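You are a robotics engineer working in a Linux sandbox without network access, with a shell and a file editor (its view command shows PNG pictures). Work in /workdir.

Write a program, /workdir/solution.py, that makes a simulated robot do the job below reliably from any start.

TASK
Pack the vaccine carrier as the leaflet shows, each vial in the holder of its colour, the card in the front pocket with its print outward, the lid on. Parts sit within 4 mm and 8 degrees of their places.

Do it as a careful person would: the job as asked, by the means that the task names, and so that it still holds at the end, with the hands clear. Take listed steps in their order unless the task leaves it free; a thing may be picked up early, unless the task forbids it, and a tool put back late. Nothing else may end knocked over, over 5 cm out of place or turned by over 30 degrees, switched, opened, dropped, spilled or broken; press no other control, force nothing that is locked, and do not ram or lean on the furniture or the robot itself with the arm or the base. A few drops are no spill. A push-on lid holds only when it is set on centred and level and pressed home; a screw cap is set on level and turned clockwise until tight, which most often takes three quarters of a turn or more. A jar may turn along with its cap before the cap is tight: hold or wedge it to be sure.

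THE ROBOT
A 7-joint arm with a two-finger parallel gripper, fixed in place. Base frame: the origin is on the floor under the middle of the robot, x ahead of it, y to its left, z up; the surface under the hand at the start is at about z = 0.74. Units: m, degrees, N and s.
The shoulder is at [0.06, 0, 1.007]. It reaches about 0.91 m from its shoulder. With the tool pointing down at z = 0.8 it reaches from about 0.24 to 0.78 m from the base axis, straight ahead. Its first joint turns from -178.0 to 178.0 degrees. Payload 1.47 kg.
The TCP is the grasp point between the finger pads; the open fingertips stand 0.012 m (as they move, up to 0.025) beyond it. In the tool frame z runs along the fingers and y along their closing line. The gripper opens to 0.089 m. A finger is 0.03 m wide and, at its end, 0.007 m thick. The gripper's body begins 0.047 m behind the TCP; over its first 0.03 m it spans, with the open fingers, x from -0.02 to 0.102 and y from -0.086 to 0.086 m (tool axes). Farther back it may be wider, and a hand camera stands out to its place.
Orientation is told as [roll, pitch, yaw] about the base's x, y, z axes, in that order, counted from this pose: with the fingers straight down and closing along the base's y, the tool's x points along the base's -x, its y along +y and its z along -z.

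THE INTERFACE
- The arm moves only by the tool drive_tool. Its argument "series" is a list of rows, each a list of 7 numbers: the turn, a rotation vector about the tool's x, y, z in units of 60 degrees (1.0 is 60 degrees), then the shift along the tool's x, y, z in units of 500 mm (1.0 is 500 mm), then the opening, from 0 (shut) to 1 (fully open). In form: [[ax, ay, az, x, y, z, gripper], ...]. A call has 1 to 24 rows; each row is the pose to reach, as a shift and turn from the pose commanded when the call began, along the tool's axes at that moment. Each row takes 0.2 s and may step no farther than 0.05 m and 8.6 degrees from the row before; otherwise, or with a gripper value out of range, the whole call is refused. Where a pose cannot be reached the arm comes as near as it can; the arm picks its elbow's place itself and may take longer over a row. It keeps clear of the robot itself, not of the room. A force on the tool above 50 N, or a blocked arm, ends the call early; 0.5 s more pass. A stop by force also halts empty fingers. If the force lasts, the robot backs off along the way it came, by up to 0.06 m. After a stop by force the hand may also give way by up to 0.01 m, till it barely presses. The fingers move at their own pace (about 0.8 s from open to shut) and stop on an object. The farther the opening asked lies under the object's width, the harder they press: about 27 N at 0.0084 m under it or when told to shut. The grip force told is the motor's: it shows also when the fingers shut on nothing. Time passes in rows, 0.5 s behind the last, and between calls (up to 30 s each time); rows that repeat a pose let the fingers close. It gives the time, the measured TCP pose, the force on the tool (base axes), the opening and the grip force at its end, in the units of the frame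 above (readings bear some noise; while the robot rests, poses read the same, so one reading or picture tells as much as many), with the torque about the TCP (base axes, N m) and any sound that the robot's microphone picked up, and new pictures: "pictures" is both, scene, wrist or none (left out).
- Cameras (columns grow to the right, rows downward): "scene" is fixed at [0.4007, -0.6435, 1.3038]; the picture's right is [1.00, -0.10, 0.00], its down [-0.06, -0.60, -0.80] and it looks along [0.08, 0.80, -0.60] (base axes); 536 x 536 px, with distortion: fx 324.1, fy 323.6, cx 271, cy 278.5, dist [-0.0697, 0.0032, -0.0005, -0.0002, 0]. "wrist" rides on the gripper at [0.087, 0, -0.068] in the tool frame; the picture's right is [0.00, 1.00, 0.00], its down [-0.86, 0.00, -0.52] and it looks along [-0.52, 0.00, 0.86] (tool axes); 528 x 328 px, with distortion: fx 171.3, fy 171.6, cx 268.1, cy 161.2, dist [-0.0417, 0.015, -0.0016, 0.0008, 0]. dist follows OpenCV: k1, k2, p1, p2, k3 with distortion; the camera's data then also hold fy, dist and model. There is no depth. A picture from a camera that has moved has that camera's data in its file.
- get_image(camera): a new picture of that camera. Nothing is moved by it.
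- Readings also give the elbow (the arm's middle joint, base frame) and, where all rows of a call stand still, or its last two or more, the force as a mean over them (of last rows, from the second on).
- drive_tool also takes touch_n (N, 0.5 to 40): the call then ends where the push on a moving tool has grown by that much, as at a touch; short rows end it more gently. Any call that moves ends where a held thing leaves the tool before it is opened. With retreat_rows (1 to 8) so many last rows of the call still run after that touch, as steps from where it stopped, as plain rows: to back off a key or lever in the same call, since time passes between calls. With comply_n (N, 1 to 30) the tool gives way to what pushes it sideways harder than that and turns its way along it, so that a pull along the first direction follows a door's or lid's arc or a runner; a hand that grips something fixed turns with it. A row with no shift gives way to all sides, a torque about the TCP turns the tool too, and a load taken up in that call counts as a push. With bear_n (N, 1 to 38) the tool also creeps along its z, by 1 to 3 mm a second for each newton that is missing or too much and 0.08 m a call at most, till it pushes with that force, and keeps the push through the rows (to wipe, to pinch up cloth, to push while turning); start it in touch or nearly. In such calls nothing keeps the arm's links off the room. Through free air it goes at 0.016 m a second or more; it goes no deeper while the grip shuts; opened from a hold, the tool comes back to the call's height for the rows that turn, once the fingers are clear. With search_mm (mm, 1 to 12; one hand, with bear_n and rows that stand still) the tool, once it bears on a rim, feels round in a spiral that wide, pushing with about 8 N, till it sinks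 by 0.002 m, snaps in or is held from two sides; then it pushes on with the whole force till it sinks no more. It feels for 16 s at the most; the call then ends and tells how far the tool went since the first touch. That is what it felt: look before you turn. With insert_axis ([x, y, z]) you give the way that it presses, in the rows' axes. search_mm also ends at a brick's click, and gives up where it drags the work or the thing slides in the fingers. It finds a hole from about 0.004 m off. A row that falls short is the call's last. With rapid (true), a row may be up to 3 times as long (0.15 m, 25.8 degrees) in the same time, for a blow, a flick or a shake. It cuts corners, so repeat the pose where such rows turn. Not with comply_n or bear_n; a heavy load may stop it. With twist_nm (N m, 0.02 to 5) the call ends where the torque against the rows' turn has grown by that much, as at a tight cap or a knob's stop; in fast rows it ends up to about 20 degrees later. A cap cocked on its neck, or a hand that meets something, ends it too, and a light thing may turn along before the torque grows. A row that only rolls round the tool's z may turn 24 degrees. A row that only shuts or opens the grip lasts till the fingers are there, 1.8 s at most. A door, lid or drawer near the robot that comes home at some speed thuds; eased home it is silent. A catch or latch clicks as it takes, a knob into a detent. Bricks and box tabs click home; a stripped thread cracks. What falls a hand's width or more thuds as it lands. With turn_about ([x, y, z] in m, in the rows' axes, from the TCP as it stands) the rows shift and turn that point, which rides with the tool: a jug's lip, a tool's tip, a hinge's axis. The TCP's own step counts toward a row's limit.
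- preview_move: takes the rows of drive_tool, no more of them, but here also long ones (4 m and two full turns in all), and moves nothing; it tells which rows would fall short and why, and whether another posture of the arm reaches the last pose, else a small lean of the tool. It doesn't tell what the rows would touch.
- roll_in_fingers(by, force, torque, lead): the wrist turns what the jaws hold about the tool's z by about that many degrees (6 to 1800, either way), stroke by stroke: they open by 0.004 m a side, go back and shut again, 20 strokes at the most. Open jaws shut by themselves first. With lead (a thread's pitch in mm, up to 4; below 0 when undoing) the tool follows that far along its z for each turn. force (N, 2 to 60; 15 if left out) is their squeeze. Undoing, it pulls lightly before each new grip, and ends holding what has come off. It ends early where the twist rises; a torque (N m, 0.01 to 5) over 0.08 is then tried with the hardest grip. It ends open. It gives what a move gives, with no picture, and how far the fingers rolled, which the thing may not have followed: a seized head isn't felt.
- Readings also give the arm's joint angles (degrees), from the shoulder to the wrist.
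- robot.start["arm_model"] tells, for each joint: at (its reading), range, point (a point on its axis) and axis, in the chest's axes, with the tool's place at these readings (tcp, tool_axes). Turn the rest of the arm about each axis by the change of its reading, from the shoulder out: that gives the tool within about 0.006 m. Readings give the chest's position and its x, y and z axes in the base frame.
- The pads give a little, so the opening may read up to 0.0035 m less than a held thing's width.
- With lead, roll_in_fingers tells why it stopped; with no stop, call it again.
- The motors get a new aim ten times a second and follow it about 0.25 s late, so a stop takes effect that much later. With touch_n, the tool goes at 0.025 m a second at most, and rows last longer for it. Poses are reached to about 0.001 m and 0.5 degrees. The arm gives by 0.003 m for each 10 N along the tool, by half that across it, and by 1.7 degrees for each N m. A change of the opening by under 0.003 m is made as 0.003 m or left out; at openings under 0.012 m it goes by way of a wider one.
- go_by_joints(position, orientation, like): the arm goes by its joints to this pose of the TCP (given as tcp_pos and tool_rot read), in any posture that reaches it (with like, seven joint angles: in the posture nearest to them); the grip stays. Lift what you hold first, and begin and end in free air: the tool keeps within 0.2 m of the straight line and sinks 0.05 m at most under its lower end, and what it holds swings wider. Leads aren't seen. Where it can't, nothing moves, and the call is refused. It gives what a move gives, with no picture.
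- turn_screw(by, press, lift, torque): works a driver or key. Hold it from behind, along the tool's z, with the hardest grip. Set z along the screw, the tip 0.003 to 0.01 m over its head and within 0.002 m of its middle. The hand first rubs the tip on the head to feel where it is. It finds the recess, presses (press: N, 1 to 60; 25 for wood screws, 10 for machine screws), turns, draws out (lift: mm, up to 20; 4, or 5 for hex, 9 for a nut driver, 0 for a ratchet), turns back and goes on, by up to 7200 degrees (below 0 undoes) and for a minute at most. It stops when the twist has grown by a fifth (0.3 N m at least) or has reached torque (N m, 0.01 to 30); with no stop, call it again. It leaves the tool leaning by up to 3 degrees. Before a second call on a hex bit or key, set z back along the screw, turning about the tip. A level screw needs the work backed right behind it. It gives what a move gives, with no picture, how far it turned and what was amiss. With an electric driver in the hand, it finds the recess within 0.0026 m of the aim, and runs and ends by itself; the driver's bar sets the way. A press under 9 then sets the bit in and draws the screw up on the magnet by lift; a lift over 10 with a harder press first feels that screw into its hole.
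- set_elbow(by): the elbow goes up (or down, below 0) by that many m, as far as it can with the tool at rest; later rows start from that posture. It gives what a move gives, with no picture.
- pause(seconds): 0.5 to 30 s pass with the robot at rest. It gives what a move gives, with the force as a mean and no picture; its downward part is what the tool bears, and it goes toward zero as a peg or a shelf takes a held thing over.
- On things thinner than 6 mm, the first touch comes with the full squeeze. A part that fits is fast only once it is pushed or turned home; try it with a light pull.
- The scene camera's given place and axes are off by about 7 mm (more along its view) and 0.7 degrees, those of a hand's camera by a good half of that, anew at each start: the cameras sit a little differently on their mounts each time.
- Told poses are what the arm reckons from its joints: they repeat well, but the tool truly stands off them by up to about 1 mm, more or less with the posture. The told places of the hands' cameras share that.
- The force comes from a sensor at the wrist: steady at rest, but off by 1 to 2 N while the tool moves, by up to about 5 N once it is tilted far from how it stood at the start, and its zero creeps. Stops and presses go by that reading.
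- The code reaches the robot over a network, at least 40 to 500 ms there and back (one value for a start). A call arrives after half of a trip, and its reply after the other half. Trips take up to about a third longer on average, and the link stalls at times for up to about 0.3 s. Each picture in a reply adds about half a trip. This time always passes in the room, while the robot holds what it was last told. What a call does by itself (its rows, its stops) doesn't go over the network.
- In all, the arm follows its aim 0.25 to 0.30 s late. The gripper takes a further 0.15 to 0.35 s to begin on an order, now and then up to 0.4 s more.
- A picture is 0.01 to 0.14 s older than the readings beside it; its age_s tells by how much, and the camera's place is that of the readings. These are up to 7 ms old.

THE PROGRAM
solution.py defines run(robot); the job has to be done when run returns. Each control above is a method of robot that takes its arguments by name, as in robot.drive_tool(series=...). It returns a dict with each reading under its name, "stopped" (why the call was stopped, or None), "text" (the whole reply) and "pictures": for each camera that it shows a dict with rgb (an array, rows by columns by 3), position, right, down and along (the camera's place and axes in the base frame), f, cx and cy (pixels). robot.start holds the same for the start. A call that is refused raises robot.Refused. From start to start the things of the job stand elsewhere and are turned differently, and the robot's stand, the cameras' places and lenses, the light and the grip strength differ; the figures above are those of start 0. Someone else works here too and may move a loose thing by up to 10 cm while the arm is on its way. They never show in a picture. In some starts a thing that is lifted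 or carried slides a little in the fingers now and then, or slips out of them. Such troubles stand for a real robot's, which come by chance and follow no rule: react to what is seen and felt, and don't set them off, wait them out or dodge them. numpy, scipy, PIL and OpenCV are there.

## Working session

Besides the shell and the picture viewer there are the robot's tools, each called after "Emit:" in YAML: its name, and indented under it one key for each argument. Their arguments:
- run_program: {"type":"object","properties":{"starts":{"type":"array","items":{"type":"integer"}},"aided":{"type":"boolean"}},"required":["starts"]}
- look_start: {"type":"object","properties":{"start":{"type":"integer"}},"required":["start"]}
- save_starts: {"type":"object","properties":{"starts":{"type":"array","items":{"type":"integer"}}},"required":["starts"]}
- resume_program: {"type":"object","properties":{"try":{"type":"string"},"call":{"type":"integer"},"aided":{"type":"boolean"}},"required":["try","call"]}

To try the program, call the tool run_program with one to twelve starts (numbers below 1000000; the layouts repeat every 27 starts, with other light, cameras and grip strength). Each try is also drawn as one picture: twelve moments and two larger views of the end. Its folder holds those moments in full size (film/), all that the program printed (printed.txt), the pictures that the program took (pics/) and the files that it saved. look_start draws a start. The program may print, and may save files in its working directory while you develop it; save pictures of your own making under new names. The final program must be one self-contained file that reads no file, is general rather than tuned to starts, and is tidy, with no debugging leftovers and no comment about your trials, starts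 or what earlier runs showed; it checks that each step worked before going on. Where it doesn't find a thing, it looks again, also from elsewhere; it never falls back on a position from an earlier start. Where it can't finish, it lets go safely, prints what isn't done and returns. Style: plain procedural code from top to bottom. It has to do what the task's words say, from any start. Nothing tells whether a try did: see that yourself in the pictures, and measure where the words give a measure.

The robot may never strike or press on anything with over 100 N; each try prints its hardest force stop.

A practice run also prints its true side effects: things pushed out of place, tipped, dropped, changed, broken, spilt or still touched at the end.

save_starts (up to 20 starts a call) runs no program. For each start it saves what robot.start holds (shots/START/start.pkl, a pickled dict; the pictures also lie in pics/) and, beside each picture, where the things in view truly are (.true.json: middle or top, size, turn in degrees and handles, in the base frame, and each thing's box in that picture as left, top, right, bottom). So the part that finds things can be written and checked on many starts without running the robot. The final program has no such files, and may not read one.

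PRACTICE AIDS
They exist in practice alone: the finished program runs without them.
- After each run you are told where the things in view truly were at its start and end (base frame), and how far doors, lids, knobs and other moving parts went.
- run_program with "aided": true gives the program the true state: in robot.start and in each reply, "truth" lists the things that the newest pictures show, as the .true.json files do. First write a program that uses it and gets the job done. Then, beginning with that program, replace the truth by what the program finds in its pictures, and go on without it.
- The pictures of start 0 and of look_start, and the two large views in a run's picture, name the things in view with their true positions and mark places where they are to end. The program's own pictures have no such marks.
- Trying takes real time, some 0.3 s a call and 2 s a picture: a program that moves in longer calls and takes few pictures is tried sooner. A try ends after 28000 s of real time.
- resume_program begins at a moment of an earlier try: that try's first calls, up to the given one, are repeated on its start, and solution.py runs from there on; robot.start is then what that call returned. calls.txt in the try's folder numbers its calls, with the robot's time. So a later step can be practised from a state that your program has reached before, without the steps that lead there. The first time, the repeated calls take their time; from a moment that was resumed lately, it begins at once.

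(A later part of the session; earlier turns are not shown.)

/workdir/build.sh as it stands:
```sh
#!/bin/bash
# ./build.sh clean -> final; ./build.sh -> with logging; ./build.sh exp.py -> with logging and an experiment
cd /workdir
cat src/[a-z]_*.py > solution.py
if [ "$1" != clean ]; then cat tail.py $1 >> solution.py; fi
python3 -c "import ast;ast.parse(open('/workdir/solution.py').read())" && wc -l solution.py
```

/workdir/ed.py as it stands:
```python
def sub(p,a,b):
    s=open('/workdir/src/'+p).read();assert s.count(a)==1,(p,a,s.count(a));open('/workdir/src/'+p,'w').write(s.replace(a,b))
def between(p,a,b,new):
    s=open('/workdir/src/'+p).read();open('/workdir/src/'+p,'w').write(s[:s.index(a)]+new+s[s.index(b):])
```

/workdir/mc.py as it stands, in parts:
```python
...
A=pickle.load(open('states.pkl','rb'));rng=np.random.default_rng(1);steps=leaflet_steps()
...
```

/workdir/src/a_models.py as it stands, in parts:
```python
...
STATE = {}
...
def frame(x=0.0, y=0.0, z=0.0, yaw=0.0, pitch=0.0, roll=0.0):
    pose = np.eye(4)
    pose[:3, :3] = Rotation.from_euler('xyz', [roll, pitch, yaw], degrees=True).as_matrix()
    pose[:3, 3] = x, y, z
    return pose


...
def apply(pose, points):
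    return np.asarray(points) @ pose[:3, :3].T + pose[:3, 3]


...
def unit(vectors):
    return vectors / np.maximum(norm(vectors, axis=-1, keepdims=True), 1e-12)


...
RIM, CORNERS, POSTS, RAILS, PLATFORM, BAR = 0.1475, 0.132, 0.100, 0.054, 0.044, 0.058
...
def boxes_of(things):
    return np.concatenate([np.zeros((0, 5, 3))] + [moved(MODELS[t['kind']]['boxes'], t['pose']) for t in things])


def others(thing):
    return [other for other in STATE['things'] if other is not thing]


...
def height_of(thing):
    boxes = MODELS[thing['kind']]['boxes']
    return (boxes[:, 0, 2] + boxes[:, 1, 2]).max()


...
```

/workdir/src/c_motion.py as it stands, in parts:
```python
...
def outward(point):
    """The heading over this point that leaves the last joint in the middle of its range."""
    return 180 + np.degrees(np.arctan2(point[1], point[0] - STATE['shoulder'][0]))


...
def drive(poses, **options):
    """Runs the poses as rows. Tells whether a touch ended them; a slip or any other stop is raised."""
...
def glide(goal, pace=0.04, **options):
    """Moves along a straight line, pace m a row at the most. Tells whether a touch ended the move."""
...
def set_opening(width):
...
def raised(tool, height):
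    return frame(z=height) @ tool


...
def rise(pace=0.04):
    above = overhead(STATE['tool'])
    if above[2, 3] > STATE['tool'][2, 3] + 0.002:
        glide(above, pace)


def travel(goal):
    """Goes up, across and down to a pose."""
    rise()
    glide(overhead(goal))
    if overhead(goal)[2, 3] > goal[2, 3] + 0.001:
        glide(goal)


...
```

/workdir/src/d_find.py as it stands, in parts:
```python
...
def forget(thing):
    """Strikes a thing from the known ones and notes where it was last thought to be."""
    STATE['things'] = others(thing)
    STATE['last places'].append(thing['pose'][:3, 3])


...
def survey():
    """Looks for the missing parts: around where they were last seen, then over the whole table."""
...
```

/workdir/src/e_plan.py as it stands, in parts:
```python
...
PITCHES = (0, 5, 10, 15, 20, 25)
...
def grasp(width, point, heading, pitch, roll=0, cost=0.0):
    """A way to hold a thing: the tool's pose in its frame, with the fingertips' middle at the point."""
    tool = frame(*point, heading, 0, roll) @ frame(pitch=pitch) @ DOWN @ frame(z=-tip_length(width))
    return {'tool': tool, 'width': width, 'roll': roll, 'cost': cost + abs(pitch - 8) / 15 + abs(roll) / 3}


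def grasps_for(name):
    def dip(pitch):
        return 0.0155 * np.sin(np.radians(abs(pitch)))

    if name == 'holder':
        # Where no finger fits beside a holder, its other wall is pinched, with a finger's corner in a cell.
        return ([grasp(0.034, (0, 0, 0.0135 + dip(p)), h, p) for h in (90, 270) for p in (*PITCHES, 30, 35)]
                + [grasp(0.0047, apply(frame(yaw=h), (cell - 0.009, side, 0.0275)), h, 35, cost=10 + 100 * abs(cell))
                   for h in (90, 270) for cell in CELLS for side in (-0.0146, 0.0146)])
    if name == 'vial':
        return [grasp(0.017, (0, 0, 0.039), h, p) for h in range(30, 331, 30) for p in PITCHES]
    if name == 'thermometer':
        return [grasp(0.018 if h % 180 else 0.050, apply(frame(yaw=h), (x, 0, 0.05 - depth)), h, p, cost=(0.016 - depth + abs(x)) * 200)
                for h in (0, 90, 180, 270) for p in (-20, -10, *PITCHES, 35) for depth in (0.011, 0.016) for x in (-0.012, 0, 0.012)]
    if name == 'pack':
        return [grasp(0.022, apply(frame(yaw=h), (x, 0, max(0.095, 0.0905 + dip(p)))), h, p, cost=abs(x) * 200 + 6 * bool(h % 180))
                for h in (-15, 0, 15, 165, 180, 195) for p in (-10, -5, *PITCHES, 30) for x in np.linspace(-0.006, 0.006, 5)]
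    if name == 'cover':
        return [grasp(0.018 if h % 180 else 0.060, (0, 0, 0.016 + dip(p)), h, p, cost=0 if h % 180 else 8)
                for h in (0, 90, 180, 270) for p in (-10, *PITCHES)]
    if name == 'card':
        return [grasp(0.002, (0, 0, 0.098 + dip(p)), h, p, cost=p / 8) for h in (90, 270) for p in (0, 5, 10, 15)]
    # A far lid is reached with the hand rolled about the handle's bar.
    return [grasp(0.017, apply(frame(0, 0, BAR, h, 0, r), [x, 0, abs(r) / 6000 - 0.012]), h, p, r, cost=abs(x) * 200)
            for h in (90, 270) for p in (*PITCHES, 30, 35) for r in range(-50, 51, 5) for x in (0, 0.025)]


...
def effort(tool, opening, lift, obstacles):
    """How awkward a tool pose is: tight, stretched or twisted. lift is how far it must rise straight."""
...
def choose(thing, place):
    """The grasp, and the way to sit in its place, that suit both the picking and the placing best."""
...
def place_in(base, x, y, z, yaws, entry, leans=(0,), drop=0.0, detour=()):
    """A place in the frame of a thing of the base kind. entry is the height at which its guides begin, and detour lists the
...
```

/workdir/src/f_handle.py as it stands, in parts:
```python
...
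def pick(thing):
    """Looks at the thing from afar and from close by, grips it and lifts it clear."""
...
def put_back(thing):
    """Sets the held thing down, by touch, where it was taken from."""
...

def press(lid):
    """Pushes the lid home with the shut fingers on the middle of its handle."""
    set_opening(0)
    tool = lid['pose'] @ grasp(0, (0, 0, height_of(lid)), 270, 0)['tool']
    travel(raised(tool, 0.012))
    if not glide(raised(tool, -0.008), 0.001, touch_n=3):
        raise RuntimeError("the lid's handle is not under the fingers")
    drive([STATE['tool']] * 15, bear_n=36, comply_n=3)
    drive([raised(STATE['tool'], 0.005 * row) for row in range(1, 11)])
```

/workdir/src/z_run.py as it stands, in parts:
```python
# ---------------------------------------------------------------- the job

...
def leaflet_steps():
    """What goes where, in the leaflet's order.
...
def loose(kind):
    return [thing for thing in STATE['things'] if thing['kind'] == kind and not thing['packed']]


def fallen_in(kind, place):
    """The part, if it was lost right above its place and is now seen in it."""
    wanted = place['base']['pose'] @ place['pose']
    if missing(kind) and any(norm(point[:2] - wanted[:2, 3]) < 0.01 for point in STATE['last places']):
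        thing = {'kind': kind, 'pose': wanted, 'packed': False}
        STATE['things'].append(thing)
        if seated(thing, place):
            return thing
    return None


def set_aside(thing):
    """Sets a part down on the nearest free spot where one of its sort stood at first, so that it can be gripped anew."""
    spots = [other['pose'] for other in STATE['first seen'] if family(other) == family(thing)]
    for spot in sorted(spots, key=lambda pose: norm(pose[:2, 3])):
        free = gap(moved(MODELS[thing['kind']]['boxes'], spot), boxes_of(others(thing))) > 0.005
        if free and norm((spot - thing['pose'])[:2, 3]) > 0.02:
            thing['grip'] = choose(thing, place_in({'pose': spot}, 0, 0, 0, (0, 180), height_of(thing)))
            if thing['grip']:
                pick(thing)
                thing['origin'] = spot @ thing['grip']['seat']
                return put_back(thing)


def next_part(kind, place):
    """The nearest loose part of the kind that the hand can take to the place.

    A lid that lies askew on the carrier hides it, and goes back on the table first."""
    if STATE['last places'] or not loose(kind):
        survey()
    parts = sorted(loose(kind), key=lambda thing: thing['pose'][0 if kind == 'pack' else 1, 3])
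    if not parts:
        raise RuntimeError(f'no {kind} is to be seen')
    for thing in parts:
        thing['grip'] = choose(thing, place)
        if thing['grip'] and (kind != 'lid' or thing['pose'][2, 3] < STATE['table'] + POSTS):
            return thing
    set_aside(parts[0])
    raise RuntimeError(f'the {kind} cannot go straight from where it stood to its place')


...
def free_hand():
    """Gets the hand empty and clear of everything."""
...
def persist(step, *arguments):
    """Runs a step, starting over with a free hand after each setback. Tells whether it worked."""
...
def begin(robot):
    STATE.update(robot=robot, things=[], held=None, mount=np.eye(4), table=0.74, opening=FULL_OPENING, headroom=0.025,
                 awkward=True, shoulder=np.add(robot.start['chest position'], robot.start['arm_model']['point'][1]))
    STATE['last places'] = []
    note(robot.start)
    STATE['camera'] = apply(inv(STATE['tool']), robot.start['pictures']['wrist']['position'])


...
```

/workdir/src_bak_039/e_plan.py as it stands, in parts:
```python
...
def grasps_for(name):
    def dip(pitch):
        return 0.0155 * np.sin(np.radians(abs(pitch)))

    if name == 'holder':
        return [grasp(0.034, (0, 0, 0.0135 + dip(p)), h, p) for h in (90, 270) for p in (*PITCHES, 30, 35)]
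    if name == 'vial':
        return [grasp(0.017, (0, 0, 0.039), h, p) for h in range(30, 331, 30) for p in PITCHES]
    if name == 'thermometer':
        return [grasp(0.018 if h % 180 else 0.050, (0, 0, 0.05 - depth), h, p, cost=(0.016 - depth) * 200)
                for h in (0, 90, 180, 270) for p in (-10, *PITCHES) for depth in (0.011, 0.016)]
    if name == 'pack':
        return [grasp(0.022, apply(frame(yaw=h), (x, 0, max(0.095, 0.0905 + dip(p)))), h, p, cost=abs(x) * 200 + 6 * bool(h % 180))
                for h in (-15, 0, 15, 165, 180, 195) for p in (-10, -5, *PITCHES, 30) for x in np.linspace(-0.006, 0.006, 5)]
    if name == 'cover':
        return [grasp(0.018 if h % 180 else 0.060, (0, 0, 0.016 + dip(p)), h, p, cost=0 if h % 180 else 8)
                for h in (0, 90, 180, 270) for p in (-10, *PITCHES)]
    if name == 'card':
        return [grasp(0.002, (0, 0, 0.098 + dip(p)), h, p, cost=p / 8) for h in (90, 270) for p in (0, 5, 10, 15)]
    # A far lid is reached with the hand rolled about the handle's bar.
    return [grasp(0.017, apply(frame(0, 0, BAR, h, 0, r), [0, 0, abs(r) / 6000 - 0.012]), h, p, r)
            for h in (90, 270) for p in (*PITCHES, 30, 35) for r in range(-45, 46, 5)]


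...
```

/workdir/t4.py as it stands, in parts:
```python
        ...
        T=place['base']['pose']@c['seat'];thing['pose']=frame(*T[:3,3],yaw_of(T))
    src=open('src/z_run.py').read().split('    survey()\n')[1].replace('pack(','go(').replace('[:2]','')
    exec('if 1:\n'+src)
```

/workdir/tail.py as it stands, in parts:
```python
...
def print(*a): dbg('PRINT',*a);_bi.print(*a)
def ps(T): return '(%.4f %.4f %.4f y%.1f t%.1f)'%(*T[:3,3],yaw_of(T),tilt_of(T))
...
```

Emit:
run_program:
  starts: [1016,1024,1019,1010]
  aided: true

```text
start 1016: the program ran to its end; ended at 992 s after 487 calls; force stops 0; side effects: none; picture: runs/040_start1016/film.png
truly, at the start (base frame, m): vaccine carrier middle [0.6, 0.096, 0.814], turned -88.0 degrees; coolant pack middle [0.472, -0.135, 0.799], turned -90.0 degrees; coolant pack middle [0.534, -0.135, 0.799], turned -90.0 degrees; coolant pack middle [0.596, -0.135, 0.799], turned -90.0 degrees; coolant pack middle [0.658, -0.135, 0.799], turned -90.0 degrees; green vial holder middle [0.483, 0.483, 0.758], turned -92.0 degrees; green-capped vial middle [0.43, 0.537, 0.767], turned -122.0 degrees; green-capped vial middle [0.426, 0.426, 0.767], turned -97.0 degrees; green-capped vial middle [0.425, 0.389, 0.767], turned -72.0 degrees; green-capped vial middle [0.422, 0.316, 0.767], turned -47.0 degrees; orange vial holder middle [0.477, 0.327, 0.758], turned -92.0 degrees; orange-capped vial middle [0.429, 0.5, 0.767], turned -122.0 degrees; orange-capped vial middle [0.427, 0.463, 0.767], turned -97.0 degrees; orange-capped vial middle [0.423, 0.353, 0.767], turned -72.0 degrees; orange-capped vial middle [0.42, 0.279, 0.767], turned -47.0 degrees; carrier thermometer middle [0.504, -0.241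, 0.769], turned -164.0 degrees
truly, at the end (base frame, m): vaccine carrier middle [0.626, 0.097, 0.814], turned -86.0 degrees; coolant pack middle [0.472, -0.135, 0.799], turned -90.0 degrees; coolant pack middle [0.534, -0.135, 0.799], turned -90.0 degrees; coolant pack middle [0.596, -0.135, 0.799], turned -90.0 degrees; coolant pack middle [0.658, -0.135, 0.799], turned -90.0 degrees; green-capped vial middle [0.43, 0.537, 0.767], turned -122.0 degrees; green-capped vial middle [0.426, 0.426, 0.767], turned -97.0 degrees; green-capped vial middle [0.425, 0.389, 0.767], turned -72.0 degrees; green-capped vial middle [0.422, 0.316, 0.767], turned -47.0 degrees; orange-capped vial middle [0.429, 0.5, 0.767], turned -122.0 degrees; orange-capped vial middle [0.427, 0.463, 0.767], turned -97.0 degrees; orange-capped vial middle [0.423, 0.353, 0.767], turned -72.0 degrees; orange-capped vial middle [0.42, 0.279, 0.767], turned -47.0 degrees; foam cover middle [0.62, -0.295, 0.76], turned -90.0 degrees; record card middle [0.465, -0.315, 0.799], turned -90.0 degrees; carrier lid middle [0.629, 0.097, 0.911], turned -86.0 degrees
Setback: the lid slipped out of the fingers.
Setback: the lid slipped out of the fingers.
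Setback: the lid slipped out of the fingers.
Setback: the lid slipped out of the fingers.
Setback: the lid does not go into its place.
Setback: the lid is no longer where it was.
Setback: the lid slipped out of the fingers.
Setback: the lid cannot go straight from where it stood to its place.
END cpu 18 time 992.0 calls 480 pics 104

start 1024: the program ran to its end; ended at 661 s after 312 calls; force stops 0; side effects: none; picture: runs/040_start1024/film.png
truly, at the start (base frame, m): vaccine carrier middle [0.612, 0.196, 0.814], turned -86.0 degrees; coolant pack middle [0.472, -0.035, 0.799], turned -90.0 degrees; coolant pack middle [0.534, -0.035, 0.799], turned -90.0 degrees; coolant pack middle [0.596, -0.035, 0.799], turned -90.0 degrees; coolant pack middle [0.658, -0.035, 0.799], turned -90.0 degrees; green vial holder middle [0.48, 0.61, 0.758], turned -88.0 degrees; green-capped vial middle [0.424, 0.661, 0.767], turned -118.0 degrees; green-capped vial middle [0.427, 0.55, 0.767], turned -93.0 degrees; green-capped vial middle [0.428, 0.513, 0.767], turned -68.0 degrees; green-capped vial middle [0.43, 0.439, 0.767], turned -43.0 degrees; orange vial holder middle [0.485, 0.454, 0.758], turned -88.0 degrees; orange-capped vial middle [0.425, 0.624, 0.767], turned -118.0 degrees; orange-capped vial middle [0.426, 0.587, 0.767], turned -93.0 degrees; orange-capped vial middle [0.429, 0.476, 0.767], turned -68.0 degrees; orange-capped vial middle [0.431, 0.402, 0.767], turned -43.0 degrees; carrier thermometer middle [0.491, -0.159, 0.769], turned 165.0 degrees
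truly, at the end (base frame, m): vaccine carrier middle [0.622, 0.194, 0.814], turned -84.0 degrees; coolant pack middle [0.472, -0.035, 0.799], turned -90.0 degrees; coolant pack middle [0.534, -0.035, 0.799], turned -90.0 degrees; coolant pack middle [0.596, -0.035, 0.799], turned -90.0 degrees; coolant pack middle [0.658, -0.035, 0.799], turned -90.0 degrees; green-capped vial middle [0.424, 0.661, 0.767], turned -118.0 degrees; green-capped vial middle [0.427, 0.55, 0.767], turned -93.0 degrees; green-capped vial middle [0.428, 0.513, 0.767], turned -68.0 degrees; green-capped vial middle [0.43, 0.439, 0.767], turned -43.0 degrees; orange-capped vial middle [0.425, 0.624, 0.767], turned -118.0 degrees; orange-capped vial middle [0.426, 0.587, 0.767], turned -93.0 degrees; orange-capped vial middle [0.429, 0.476, 0.767], turned -68.0 degrees; orange-capped vial middle [0.431, 0.402, 0.767], turned -43.0 degrees; foam cover middle [0.62, -0.195, 0.76], turned -90.0 degrees; record card middle [0.465, -0.215, 0.799], turned -90.0 degrees; carrier lid middle [0.624, 0.193, 0.911], turned -84.0 degrees
Setback: the orange holder slipped out of the fingers.
Setback: the lid slipped out of the fingers.
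Setback: the lid slipped out of the fingers.
Setback: the lid slipped out of the fingers.
Setback: the lid cannot go straight from where it stood to its place.
END cpu 13 time 661.2 calls 310 pics 68

start 1019: the program ran to its end; ended at 662 s after 331 calls; force stops 0; side effects: none; picture: runs/040_start1019/film.png
truly, at the start (base frame, m): vaccine carrier middle [0.675, 0.156, 0.814], turned -91.0 degrees; coolant pack middle [0.572, -0.085, 0.799], turned -90.0 degrees; coolant pack middle [0.634, -0.085, 0.799], turned -90.0 degrees; coolant pack middle [0.696, -0.085, 0.799], turned -90.0 degrees; coolant pack middle [0.758, -0.085, 0.799], turned -90.0 degrees; green vial holder middle [0.585, 0.544, 0.758], turned -88.0 degrees; green-capped vial middle [0.528, 0.595, 0.767], turned -118.0 degrees; green-capped vial middle [0.531, 0.484, 0.767], turned -93.0 degrees; green-capped vial middle [0.532, 0.447, 0.767], turned -68.0 degrees; green-capped vial middle [0.535, 0.373, 0.767], turned -43.0 degrees; orange vial holder middle [0.589, 0.388, 0.758], turned -88.0 degrees; orange-capped vial middle [0.529, 0.558, 0.767], turned -118.0 degrees; orange-capped vial middle [0.53, 0.521, 0.767], turned -93.0 degrees; orange-capped vial middle [0.534, 0.41, 0.767], turned -68.0 degrees; orange-capped vial middle [0.536, 0.336, 0.767], turned -43.0 degrees; carrier thermometer middle [0.508, -0.114, 0.765], turned -97.0 degrees
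truly, at the end (base frame, m): vaccine carrier middle [0.681, 0.155, 0.814], turned -91.0 degrees; coolant pack middle [0.572, -0.085, 0.799], turned -90.0 degrees; coolant pack middle [0.634, -0.085, 0.799], turned -90.0 degrees; coolant pack middle [0.696, -0.085, 0.799], turned -90.0 degrees; coolant pack middle [0.758, -0.085, 0.799], turned -90.0 degrees; green-capped vial middle [0.528, 0.595, 0.767], turned -118.0 degrees; green-capped vial middle [0.531, 0.484, 0.767], turned -93.0 degrees; green-capped vial middle [0.532, 0.447, 0.767], turned -68.0 degrees; green-capped vial middle [0.535, 0.373, 0.767], turned -43.0 degrees; orange-capped vial middle [0.529, 0.558, 0.767], turned -118.0 degrees; orange-capped vial middle [0.53, 0.521, 0.767], turned -93.0 degrees; orange-capped vial middle [0.534, 0.41, 0.767], turned -68.0 degrees; orange-capped vial middle [0.536, 0.336, 0.767], turned -43.0 degrees; foam cover middle [0.72, -0.245, 0.76], turned -90.0 degrees; record card middle [0.565, -0.265, 0.799], turned -90.0 degrees; carrier lid middle [0.683, 0.156, 0.911], turned -91.0 degrees
Setback: the lid is not between the fingers as it should be.
Setback: the lid slipped out of the fingers.
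Setback: the lid slipped out of the fingers.
Setback: the lid cannot go straight from where it stood to its place.
END cpu 12 time 661.6 calls 330 pics 64

start 1010: the program ran to its end; ended at 426 s after 203 calls; force stops 0; side effects: none; picture: runs/040_start1010/film.png
truly, at the start (base frame, m): vaccine carrier middle [0.713, 0.146, 0.814], turned -91.0 degrees; coolant pack middle [0.572, -0.085, 0.799], turned -90.0 degrees; coolant pack middle [0.634, -0.085, 0.799], turned -90.0 degrees; coolant pack middle [0.696, -0.085, 0.799], turned -90.0 degrees; coolant pack middle [0.758, -0.085, 0.799], turned -90.0 degrees; green vial holder middle [0.592, 0.558, 0.758], turned -90.0 degrees; green-capped vial middle [0.536, 0.61, 0.767], turned -120.0 degrees; green-capped vial middle [0.537, 0.499, 0.767], turned -95.0 degrees; green-capped vial middle [0.537, 0.462, 0.767], turned -70.0 degrees; green-capped vial middle [0.537, 0.388, 0.767], turned -45.0 degrees; orange vial holder middle [0.592, 0.402, 0.758], turned -90.0 degrees; orange-capped vial middle [0.537, 0.573, 0.767], turned -120.0 degrees; orange-capped vial middle [0.537, 0.536, 0.767], turned -95.0 degrees; orange-capped vial middle [0.537, 0.425, 0.767], turned -70.0 degrees; orange-capped vial middle [0.537, 0.351, 0.767], turned -45.0 degrees; carrier thermometer middle [0.584, -0.188, 0.769], turned -11.0 degrees
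truly, at the end (base frame, m): vaccine carrier middle [0.713, 0.146, 0.814], turned -91.0 degrees; coolant pack middle [0.572, -0.085, 0.799], turned -90.0 degrees; coolant pack middle [0.634, -0.085, 0.799], turned -90.0 degrees; coolant pack middle [0.696, -0.085, 0.799], turned -90.0 degrees; coolant pack middle [0.758, -0.085, 0.799], turned -90.0 degrees; green-capped vial middle [0.536, 0.61, 0.767], turned -120.0 degrees; green-capped vial middle [0.537, 0.499, 0.767], turned -95.0 degrees; green-capped vial middle [0.537, 0.462, 0.767], turned -70.0 degrees; green-capped vial middle [0.537, 0.388, 0.767], turned -45.0 degrees; orange-capped vial middle [0.537, 0.573, 0.767], turned -120.0 degrees; orange-capped vial middle [0.537, 0.536, 0.767], turned -95.0 degrees; orange-capped vial middle [0.537, 0.425, 0.767], turned -70.0 degrees; orange-capped vial middle [0.537, 0.351, 0.767], turned -45.0 degrees; foam cover middle [0.72, -0.245, 0.76], turned -90.0 degrees; record card middle [0.565, -0.265, 0.799], turned -90.0 degrees; carrier lid middle [0.716, 0.145, 0.911], turned -91.0 degrees
Setback: the lid cannot go straight from where it stood to its place.
END cpu 9 time 425.9 calls 203 pics 40
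```

```bash
cd /workdir && for r in 1016 1024 1019 1010; do echo == $r; grep "^PLAN\|^PICKED\|^PRINT\|^SEATED\|^LOWERED\|left the tool" runs/040_start$r/dbg.txt | sed 's/stop stopped in row/row/; s/: the held thing left the tool.*err/ LEFT/; s/Setback: //' | awk '/^PLAN/{sub(/\] \[.*/,"]")} /^LOWERED/{sub(/\[.*/,"")} /^PICKED/{sub(/\[.*/,"")} {print}' | cut -c1-110 | uniq | head -34; done | grep -v "LOWERED.*True" | head -110
```

```text
== 1016
PLAN orange holder effort 17.5 [0.493, 0.368, 0.792, 267.875, 35.0, 0.0]
PICKED orange holder 0.0049 21.8 
SEATED orange holder True true-wanted [0.4, 0.5, 0.6] tilt 0
PLAN green holder effort 17.2 [0.499, 0.524, 0.791, 267.888, 35.0, 0.0]
PICKED green holder 0.0049 21.0 
SEATED green holder True true-wanted [1.2, -0.2, 0.5] tilt 0
PLAN thermometer effort 4.0 [0.505, -0.245, 0.803, 106.229, 20.0, 0.0]
PICKED thermometer 0.05 22.5 
SEATED thermometer True true-wanted [0.6, 0.2, 0.5] tilt 0
PLAN lid effort -1.2 [0.645, 0.358, 0.813, 268.189, 0.0, 50.0]
PICKED lid 0.0176 22.5 
LOWERED lid False (0, 0) depth 16.5 
PRINT the lid slipped out of the fingers.
SEATED lid False 
PLAN lid effort -0.8 [0.603, 0.057, 0.948, 301.273, 21.563, 55.629]
PLAN lid effort -1.1 [0.599, 0.072, 0.951, 273.016, -0.005, 50.142]
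PICKED lid 0.0164 23.1 
  drive 151 {'touch_n': 4} t 316.9 row 24 LEFT 0.0011 [0.6447, 0.3592, 0.8229] F [-1.2, 0.0, -0.2] w 0.0043 
PRINT the lid slipped out of the fingers.
PLAN lid effort -1.1 [0.654, 0.358, 0.812, 269.119, 0.0, 50.0]
PICKED lid 0.0176 22.5 
LOWERED lid False (0, 0) depth 15.1 
  drive 197 {} t 403.0 row 3 LEFT 0.0010 [0.6025, 0.0724, 0.9734] F [-1.0, -0.2, -0.5] w 0.0043 
PRINT the lid slipped out of the fingers.
SEATED lid False 
PLAN lid effort -0.8 [0.61, 0.057, 0.947, 301.727, 21.524, 55.65]
PLAN lid effort -1.1 [0.605, 0.071, 0.95, 273.462, -0.03, 50.178]
PICKED lid 0.0173 23.0 
  drive 239 {'touch_n': 4} t 540.9 row 21 LEFT 0.0118 [0.6459, 0.3607, 0.8345] F [-0.7, -0.6, -0.6] w 0.0052 
PRINT the lid slipped out of the fingers.
PLAN lid effort -1.1 [0.657, 0.358, 0.812, 268.611, 0.0, 50.0]
== 1024
PLAN orange holder effort 17.6 [0.499, 0.497, 0.792, 271.644, 35.0, 0.0]
  drive 34 {} t 81.4 row 8 LEFT 0.0846 [0.4995, 0.4965, 0.8759] F [0.2, 0.4, 0.3] w 0.0 
PRINT the orange holder slipped out of the fingers.
PLAN orange holder effort 17.1 [0.471, 0.512, 0.791, 273.806, 35.0, -0.0]
PICKED orange holder 0.0048 26.3 
SEATED orange holder True true-wanted [-0.9, -0.2, 0.1] tilt 0
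PLAN green holder effort 17.1 [0.495, 0.653, 0.792, 271.732, 35.0, 0.0]
PICKED green holder 0.0048 26.4 
SEATED green holder True true-wanted [-0.2, 0.3, 0.0] tilt 0
PLAN thermometer effort 4.2 [0.491, -0.162, 0.804, 74.678, 25.0, 0.0]
PICKED thermometer 0.0499 27.8 
SEATED thermometer True true-wanted [0.3, -0.2, 0.0] tilt 0
PLAN lid effort -1.3 [0.655, 0.466, 0.813, 270.066, 0.0, 50.0]
PICKED lid 0.0221 28.0 
LOWERED lid False (0, 0) depth 21.6 
  drive 147 {'touch_n': 3.5} t 306.8 row 4 LEFT 0.0074 [0.6065, 0.1724, 0.9722] F [-0.3, -0.8, -0.6] w 0.0056 
PRINT the lid slipped out of the fingers.
SEATED lid False 
PLAN lid effort -1.2 [0.617, 0.16, 0.952, 303.266, 24.069, 56.954]
PLAN lid effort -1.3 [0.612, 0.174, 0.956, 274.492, 2.78, 50.019]
PICKED lid 0.016 27.7 
PRINT the lid slipped out of the fingers.
PLAN lid effort -1.3 [0.667, 0.463, 0.811, 270.472, 0.0, 50.0]
  drive 203 {} t 446.1 row 6 LEFT 0.2014 [0.6643, 0.4666, 0.8839] F [-0.7, -0.7, -2.0] w 0.004 
PRINT the lid slipped out of the fingers.
PLAN lid effort -1.3 [0.673, 0.461, 0.811, 274.045, 0.0, 50.0]
PICKED lid 0.0168 27.9 
SEATED lid True 
PLAN lid effort 1.3 [0.627, 0.189, 0.95, 275.775, 10.0, 0.0]
PLAN lid effort 5.4 [0.627, 0.179, 0.947, 279.268, 34.847, 6.096]
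== 1019
PLAN orange holder effort 20.0 [0.602, 0.43, 0.791, 271.2, 35.0, 0.0]
PICKED orange holder 0.0048 26.3 
SEATED orange holder True true-wanted [-1.6, 0.8, 0.8] tilt 0
PLAN green holder effort 18.6 [0.6, 0.555, 0.79, 271.034, 35.0, 0.0]
PICKED green holder 0.0048 26.5 
SEATED green holder True true-wanted [2.1, -0.1, 0.8] tilt 0
PLAN thermometer effort 3.5 [0.512, -0.114, 0.8, 173.189, 25.0, 0.0]
PICKED thermometer 0.05 28.2 
LOWERED thermometer False (0, 0) depth 10.8 
LOWERED thermometer False (0, 0) depth 10.5 
LOWERED thermometer False (0.0015, 0) depth 10.5 
LOWERED thermometer False (-0.0015, 0) depth 10.2 
LOWERED thermometer False (0, 0.0015) depth 10.3 
SEATED thermometer True true-wanted [0.3, 0.1, 0.5] tilt 0
PLAN lid effort -1.3 [0.753, 0.414, 0.81, 269.436, 0.0, 50.0]
  drive 159 {} t 299.6 row 2 LEFT 0.0069 [0.7518, 0.4204, 0.8218] F [-0.7, -0.3, 3.0] w 0.0 
PRINT the lid is not between the fingers as it should be.
PLAN lid effort -1.3 [0.763, 0.415, 0.812, 268.858, 0.0, 50.0]
PICKED lid 0.0164 27.8 
  drive 191 {} t 359.3 row 3 LEFT 0.0018 [0.6646, 0.1324, 0.9723] F [-2.8, 0.9, -0.6] w 0.0048 
PRINT the lid slipped out of the fingers.
SEATED lid False 
PLAN lid effort -1.2 [0.671, 0.116, 0.947, 296.364, 21.668, 55.441]
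PLAN lid effort -1.3 [0.668, 0.13, 0.95, 268.176, 0.005, 49.938]
PICKED lid 0.0168 27.9 
PRINT the lid slipped out of the fingers.
PLAN lid effort -1.3 [0.765, 0.413, 0.812, 269.577, 0.0, 50.0]
PICKED lid 0.0181 28.1 
SEATED lid True 
PLAN lid effort 1.2 [0.684, 0.151, 0.95, 268.222, 10.0, 0.0]
== 1010
PLAN orange holder effort 19.8 [0.578, 0.445, 0.792, 270.113, 35.0, 0.0]
PICKED orange holder 0.0048 26.4 
SEATED orange holder True true-wanted [-1.7, -1.0, -0.2] tilt 0
PLAN green holder effort 19.7 [0.607, 0.571, 0.792, 270.112, 35.0, -0.0]
PICKED green holder 0.0048 26.0 
SEATED green holder True true-wanted [0.2, -0.5, -0.4] tilt 0
PLAN thermometer effort 4.5 [0.585, -0.192, 0.804, 78.75, 20.0, 0.0]
PICKED thermometer 0.05 27.8 
SEATED thermometer True true-wanted [-1.4, -0.5, -0.5] tilt 0
PLAN lid effort -1.2 [0.755, 0.416, 0.813, 269.978, 0.0, 50.0]
PICKED lid 0.0219 27.9 
LOWERED lid False (0, 0) depth 7.0 
SEATED lid True 
PLAN lid effort 2.0 [0.718, 0.138, 0.95, 268.526, 20.0, 0.0]
PLAN lid effort 13.1 [0.712, 0.134, 0.951, 282.238, 26.946, 28.3]
```

```bash
cd /workdir && python3 - <<'E'
from ed import *
sub('e_plan.py','''    return [grasp(0.017, apply(frame(0, 0, BAR, h, 0, r), [x, 0, abs(r) / 6000 - 0.012]), h, p, r, cost=abs(x) * 200)
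            for h in (90, 270) for p in (*PITCHES, 30, 35) for r in range(-50, 51, 5) for x in (0, 0.025)]''','''    return [grasp(0.017, apply(frame(0, 0, BAR, h, 0, r), [0, 0, abs(r) / 6000 - 0.012]), h, p, r)
            for h in (90, 270) for p in (*PITCHES, 30, 35) for r in range(-30, 31, 5)]''')
between('f_handle.py','def press(lid)','# ---------------------------------------------------------------- the job' if 0 else '    drive([STATE[\'tool\']] * 15','''def touch(tool):
    """Brings the shut fingers down on what lies at their tips in this tool pose."""
    set_opening(0)
    travel(raised(tool, 0.012))
    if not glide(raised(tool, -0.008), 0.001, touch_n=3):
        raise RuntimeError('the lid is not under the fingers')


def pull_nearer(lid, spot):
    """Slides a lid that is out of reach toward a spot, with the shut fingers bearing on its top."""
    way = (spot - lid['pose'])[:3, 3] * [1, 1, 0]
    point = apply(lid['pose'], [0, 0, 0.030]) + 0.105 * unit(way)
    tools = [grasp(0, point + [0, 0, dip(pitch)], outward(point), pitch)['tool'] for pitch in range(0, 46, 5)]
    touch(min(tools, key=lambda tool: effort(tool, 0, 0.02, boxes_of(others(lid)))))
    glide(raised(STATE['tool'], -0.002))
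    glide(frame(*way) @ STATE['tool'], 0.005)
    rise()
    forget(lid)


def press(lid):
    """Pushes the lid home with the shut fingers on the middle of its handle."""
    touch(lid['pose'] @ grasp(0, (0, 0, height_of(lid)), 270, 0)['tool'])
''')
sub('e_plan.py','''def grasps_for(name):
    def dip(pitch):
        return 0.0155 * np.sin(np.radians(abs(pitch)))

''','''def dip(pitch):
    """How far the lower corner of a pitched fingertip lies under its middle."""
    return 0.0155 * np.sin(np.radians(abs(pitch)))


def grasps_for(name):
''')
E
cat > exp13.py <<'E'


def experiment(robot):
    begin(robot);persist(find_carrier);persist(survey)
    kind,place=leaflet_steps()[17];pl=dict(place,base=STATE['carrier'])
    spot=loose('lid')[0]['pose']
    for dx,dy in (0.02,0.05),(0.04,0.01):
        try:
            free_hand();t=next_part(kind,pl)
            if norm((t['pose']-spot)[:2,3])<.03:
                far=frame(dx,dy)@spot;t['grip']=choose(t,place_in({'pose':far},0,0,0,(0,180),.06)) or t['grip']
                pick(t);t['origin']=frame(dx,dy)@t['origin'];put_back(t);forget(t)
        except RuntimeError as e: print('failed',e)
        survey();t=loose('lid')[0];print('before',ps(inv(spot)@t['pose']))
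        pull_nearer(t,spot);survey();print('after',ps(inv(spot)@loose('lid')[0]['pose']))
E
./build.sh exp13.py
```

```text
1396 solution.py
```

Emit:
run_program:
  starts: [1019,1024]
  aided: true

```text
start 1019: the program ran to its end; ended at 141 s after 55 calls; force stops 0; side effects: none; picture: runs/041_start1019/film.png
truly, at the start (base frame, m): vaccine carrier middle [0.675, 0.156, 0.814], turned -91.0 degrees; coolant pack middle [0.572, -0.085, 0.799], turned -90.0 degrees; coolant pack middle [0.634, -0.085, 0.799], turned -90.0 degrees; coolant pack middle [0.696, -0.085, 0.799], turned -90.0 degrees; coolant pack middle [0.758, -0.085, 0.799], turned -90.0 degrees; green vial holder middle [0.585, 0.544, 0.758], turned -88.0 degrees; green-capped vial middle [0.528, 0.595, 0.767], turned -118.0 degrees; green-capped vial middle [0.531, 0.484, 0.767], turned -93.0 degrees; green-capped vial middle [0.532, 0.447, 0.767], turned -68.0 degrees; green-capped vial middle [0.535, 0.373, 0.767], turned -43.0 degrees; orange vial holder middle [0.589, 0.388, 0.758], turned -88.0 degrees; orange-capped vial middle [0.529, 0.558, 0.767], turned -118.0 degrees; orange-capped vial middle [0.53, 0.521, 0.767], turned -93.0 degrees; orange-capped vial middle [0.534, 0.41, 0.767], turned -68.0 degrees; orange-capped vial middle [0.536, 0.336, 0.767], turned -43.0 degrees; carrier thermometer middle [0.508, -0.114, 0.765], turned -97.0 degrees
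truly, at the end (base frame, m): vaccine carrier middle [0.675, 0.156, 0.814], turned -91.0 degrees; coolant pack middle [0.572, -0.085, 0.799], turned -90.0 degrees; coolant pack middle [0.634, -0.085, 0.799], turned -90.0 degrees; coolant pack middle [0.696, -0.085, 0.799], turned -90.0 degrees; coolant pack middle [0.758, -0.085, 0.799], turned -90.0 degrees; green vial holder middle [0.585, 0.544, 0.758], turned -88.0 degrees; carrier thermometer middle [0.508, -0.114, 0.765], turned -97.0 degrees; foam cover middle [0.72, -0.245, 0.76], turned -90.0 degrees; record card middle [0.565, -0.265, 0.799], turned -90.0 degrees; carrier lid middle [0.763, 0.528, 0.773], turned -91.0 degrees; carrier leaflet middle [1.028, 0.506, 0.873], turned -89.0 degrees
before (0.0121 -0.0297 0.0019 y-0.7 t0.0)
Traceback (most recent call last):
  File "solution.py", line 1377, in run
    try: globals().get('experiment',_run0)(robot)
         ~~~~~~~~~~~~~~~~~~~~~~~~~~~~~~~~~^^^^^^^
  File "solution.py", line 1396, in experiment
    pull_nearer(t,spot);survey();print('after',ps(inv(spot)@loose('lid')[0]['pose']))
    ~~~~~~~~~~~^^^^^^^^
  File "solution.py", line 1164, in pull_nearer
    touch(min(tools, key=lambda tool: effort(tool, 0, 0.02, boxes_of(others(lid)))))
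    ~~~~~^^^^^^^^^^^^^^^^^^^^^^^^^^^^^^^^^^^^^^^^^^^^^^^^^^^^^^^^^^^^^^^^^^^^^^^^^^^
  File "solution.py", line 1156, in touch
    raise RuntimeError('the lid is not under the fingers')
RuntimeError: the lid is not under the fingers

END cpu 7 time 141.1 calls 55 pics 15

start 1024: the program ran to its end; ended at 334 s after 129 calls; force stops 0; side effects: none; picture: runs/041_start1024/film.png
truly, at the start (base frame, m): vaccine carrier middle [0.612, 0.196, 0.814], turned -86.0 degrees; coolant pack middle [0.472, -0.035, 0.799], turned -90.0 degrees; coolant pack middle [0.534, -0.035, 0.799], turned -90.0 degrees; coolant pack middle [0.596, -0.035, 0.799], turned -90.0 degrees; coolant pack middle [0.658, -0.035, 0.799], turned -90.0 degrees; green vial holder middle [0.48, 0.61, 0.758], turned -88.0 degrees; green-capped vial middle [0.424, 0.661, 0.767], turned -118.0 degrees; green-capped vial middle [0.427, 0.55, 0.767], turned -93.0 degrees; green-capped vial middle [0.428, 0.513, 0.767], turned -68.0 degrees; green-capped vial middle [0.43, 0.439, 0.767], turned -43.0 degrees; orange vial holder middle [0.485, 0.454, 0.758], turned -88.0 degrees; orange-capped vial middle [0.425, 0.624, 0.767], turned -118.0 degrees; orange-capped vial middle [0.426, 0.587, 0.767], turned -93.0 degrees; orange-capped vial middle [0.429, 0.476, 0.767], turned -68.0 degrees; orange-capped vial middle [0.431, 0.402, 0.767], turned -43.0 degrees; carrier thermometer middle [0.491, -0.159, 0.769], turned 165.0 degrees
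truly, at the end (base frame, m): vaccine carrier middle [0.612, 0.196, 0.814], turned -86.0 degrees; coolant pack middle [0.472, -0.035, 0.799], turned -90.0 degrees; coolant pack middle [0.534, -0.035, 0.799], turned -90.0 degrees; coolant pack middle [0.596, -0.035, 0.799], turned -90.0 degrees; coolant pack middle [0.658, -0.035, 0.799], turned -90.0 degrees; green vial holder middle [0.48, 0.61, 0.758], turned -88.0 degrees; green-capped vial middle [0.424, 0.661, 0.767], turned -118.0 degrees; green-capped vial middle [0.427, 0.55, 0.767], turned -93.0 degrees; green-capped vial middle [0.428, 0.513, 0.767], turned -68.0 degrees; green-capped vial middle [0.43, 0.439, 0.767], turned -43.0 degrees; orange vial holder middle [0.485, 0.454, 0.758], turned -88.0 degrees; orange-capped vial middle [0.425, 0.624, 0.767], turned -118.0 degrees; orange-capped vial middle [0.426, 0.587, 0.767], turned -93.0 degrees; orange-capped vial middle [0.429, 0.476, 0.767], turned -68.0 degrees; orange-capped vial middle [0.431, 0.402, 0.767], turned -43.0 degrees; carrier thermometer middle [0.491, -0.159, 0.769], turned 165.0 degrees
before (-0.0199 -0.0499 -0.0008 y179.5 t0.0)
after (0.0009 -0.0028 -0.0012 y-179.3 t0.0)
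before (-0.0434 -0.0121 -0.0012 y-177.1 t0.0)
after (0.0055 -0.0947 -0.0011 y-2.4 t0.0)
END cpu 8 time 334.1 calls 129 pics 26
```

```bash
cd /workdir && awk '/PRINT before/{f=1} f' runs/041_start1024/dbg.txt | grep "drive\|PRINT\|search" | cut -c1-160 | head -24; python3 - <<'E'
from ed import *
sub('f_handle.py','''def pull_nearer(lid, spot):
    """Slides a lid that is out of reach toward a spot, with the shut fingers bearing on its top."""
    way = (spot - lid['pose'])[:3, 3] * [1, 1, 0]
''','''def pull_back(lid, spot):
    """Slides a lid that is out of reach to a spot, with the shut fingers bearing on its top."""
    forget(lid)
    way = (spot - lid['pose'])[:3, 3] * [1, 1, 0]
''')
sub('f_handle.py','''    rise()
    forget(lid)
''','''    rise()
''')
sub('z_run.py','''                return put_back(thing)
''','''                return put_back(thing)
            if thing['kind'] == 'lid' and not on_carrier(thing):
                return pull_back(thing, spot)
''')
sub('z_run.py','''        if thing['grip'] and (kind != 'lid' or thing['pose'][2, 3] < STATE['table'] + POSTS):''','''        if thing['grip'] and not (kind == 'lid' and on_carrier(thing)):''')
sub('z_run.py','''def fallen_in''','''def on_carrier(thing):
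    return thing['pose'][2, 3] > STATE['table'] + POSTS


def fallen_in''')
E
cat > t38.py <<'E'
from mc import *
out=[]
for lay,S in sorted(A.items()):
    e=[]
    for n in range(18):
        kind,place=steps[n];STATE.update(copy.deepcopy(S[n]))
        place=dict(place,base=next(t for t in STATE['things'] if t['kind']==place['base']))
        t=sorted(loose(kind),key=lambda t:t['pose'][0 if kind=='pack' else 1,3])[0];c=choose(t,place);e.append(round(c['effort']) if c else 999)
    out.append(e+[c and c['roll']])
print(np.max(out,0),[o[-1] for o in out])
E
python3 t38.py; ./build.sh
```

```text
PRINT before (-0.0199 -0.0499 -0.0008 y179.5 t0.0)
  drive 53 {'touch_n': 3} t 136.7 stop stopped in row 14: the force on the tool changed by as much  err 0.0102 [0.6476, 0.4387, 0.8001] F [0.2, -0.2, 0.1] w 0.0
  search lid [15, 16, 17] (0.6704 0.4933 0.7399 y0.7 t0.0) e0.95 c1.00 n212
PRINT after (0.0009 -0.0028 -0.0012 y-179.3 t0.0)
  drive 73 {'touch_n': 4} t 176.0 stop  err 0.0003 [0.6676, 0.4791, 0.8096] F [-0.6, 0.0, 0.2] w 0.0307 
  drive 77 {'touch_n': 4} t 190.2 stop  err 0.0010 [0.706, 0.4867, 0.9258] F [-0.3, 0.1, -2.4] w 0.0179 
  drive 78 {'touch_n': 4} t 195.7 stop  err 0.0012 [0.7065, 0.4882, 0.8391] F [0.0, 0.0, -2.0] w 0.0179 
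  drive 79 {'touch_n': 4} t 197.3 stop stopped in row 5: the force on the tool changed by as much a err 0.0124 [0.7072, 0.4881, 0.8322] F [-0.5, 0.4, -2.0] w 0.
  drive 82 {'touch_n': 4} t 207.0 stop  err 0.0009 [0.706, 0.4866, 0.9258] F [-0.1, -0.2, -2.3] w 0.0179 
  drive 83 {'touch_n': 4} t 212.5 stop  err 0.0003 [0.7073, 0.4884, 0.8393] F [0.0, -0.1, -2.4] w 0.0179 
  drive 84 {'touch_n': 4} t 214.1 stop stopped in row 5: the force on the tool changed by as much a err 0.0123 [0.7072, 0.4883, 0.8321] F [-0.2, -0.3, -1.8] w 0
  drive 87 {'touch_n': 4} t 223.7 stop  err 0.0003 [0.7054, 0.4868, 0.9256] F [-0.1, -0.2, -2.6] w 0.0179 
  drive 88 {'touch_n': 4} t 229.3 stop  err 0.0002 [0.7082, 0.4887, 0.8395] F [-0.2, -0.5, -2.7] w 0.0179 
  drive 89 {'touch_n': 4} t 230.7 stop stopped in row 4: the force on the tool changed by as much a err 0.0157 [0.7078, 0.489, 0.8355] F [-0.2, -0.3, -1.2] w 0.
  drive 92 {'touch_n': 4} t 240.3 stop  err 0.0013 [0.7035, 0.4868, 0.9258] F [-0.3, -0.4, -2.4] w 0.0179 
  drive 93 {'touch_n': 4} t 245.8 stop  err 0.0006 [0.7068, 0.4881, 0.8394] F [0.0, 0.1, -2.0] w 0.0179 
  drive 94 {'touch_n': 4} t 247.1 stop stopped in row 3: the force on the tool changed by as much a err 0.0187 [0.7064, 0.4886, 0.8385] F [-0.6, 0.3, -1.6] w 0.
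  drive 97 {'touch_n': 4} t 256.8 stop  err 0.0003 [0.7049, 0.4874, 0.9258] F [-0.1, 0.0, -2.9] w 0.0179 
  drive 98 {'touch_n': 4} t 262.3 stop  err 0.0007 [0.7067, 0.4891, 0.8393] F [-0.1, -0.6, -2.5] w 0.0179 
  drive 99 {'touch_n': 4} t 263.5 stop stopped in row 2: the force on the tool changed by as much a err 0.0189 [0.7078, 0.4892, 0.8387] F [-0.3, -0.3, -1.2] w 0
  drive 102 {'touch_n': 4} t 273.1 stop  err 0.0003 [0.7053, 0.4859, 0.9255] F [-0.1, -0.2, -2.4] w 0.0179 
  drive 103 {'touch_n': 4} t 278.6 stop  err 0.0010 [0.7067, 0.4884, 0.8395] F [0.0, 0.0, -2.4] w 0.0179 
  drive 104 {'touch_n': 4} t 279.9 stop stopped in row 3: the force on the tool changed by as much a err 0.0183 [0.7075, 0.488, 0.8381] F [-0.1, 0.2, -1.7] w 0.
  search lid [20, 21, 22] (0.7147 0.5027 0.7400 y2.9 t0.0) e0.94 c1.00 n207
[ 8 11  3  4  4  6  1  2  1  3  7  2 10  4  2  3  3 11 20] [0, 0, 0, 15, 0, 0, 0, 0, 0, 5, 10, 20, 0, 0, 0, 0, 20, 0, 0, 10, 20, 0, 0, 15, 0, 0, 15]
1387 solution.py
```

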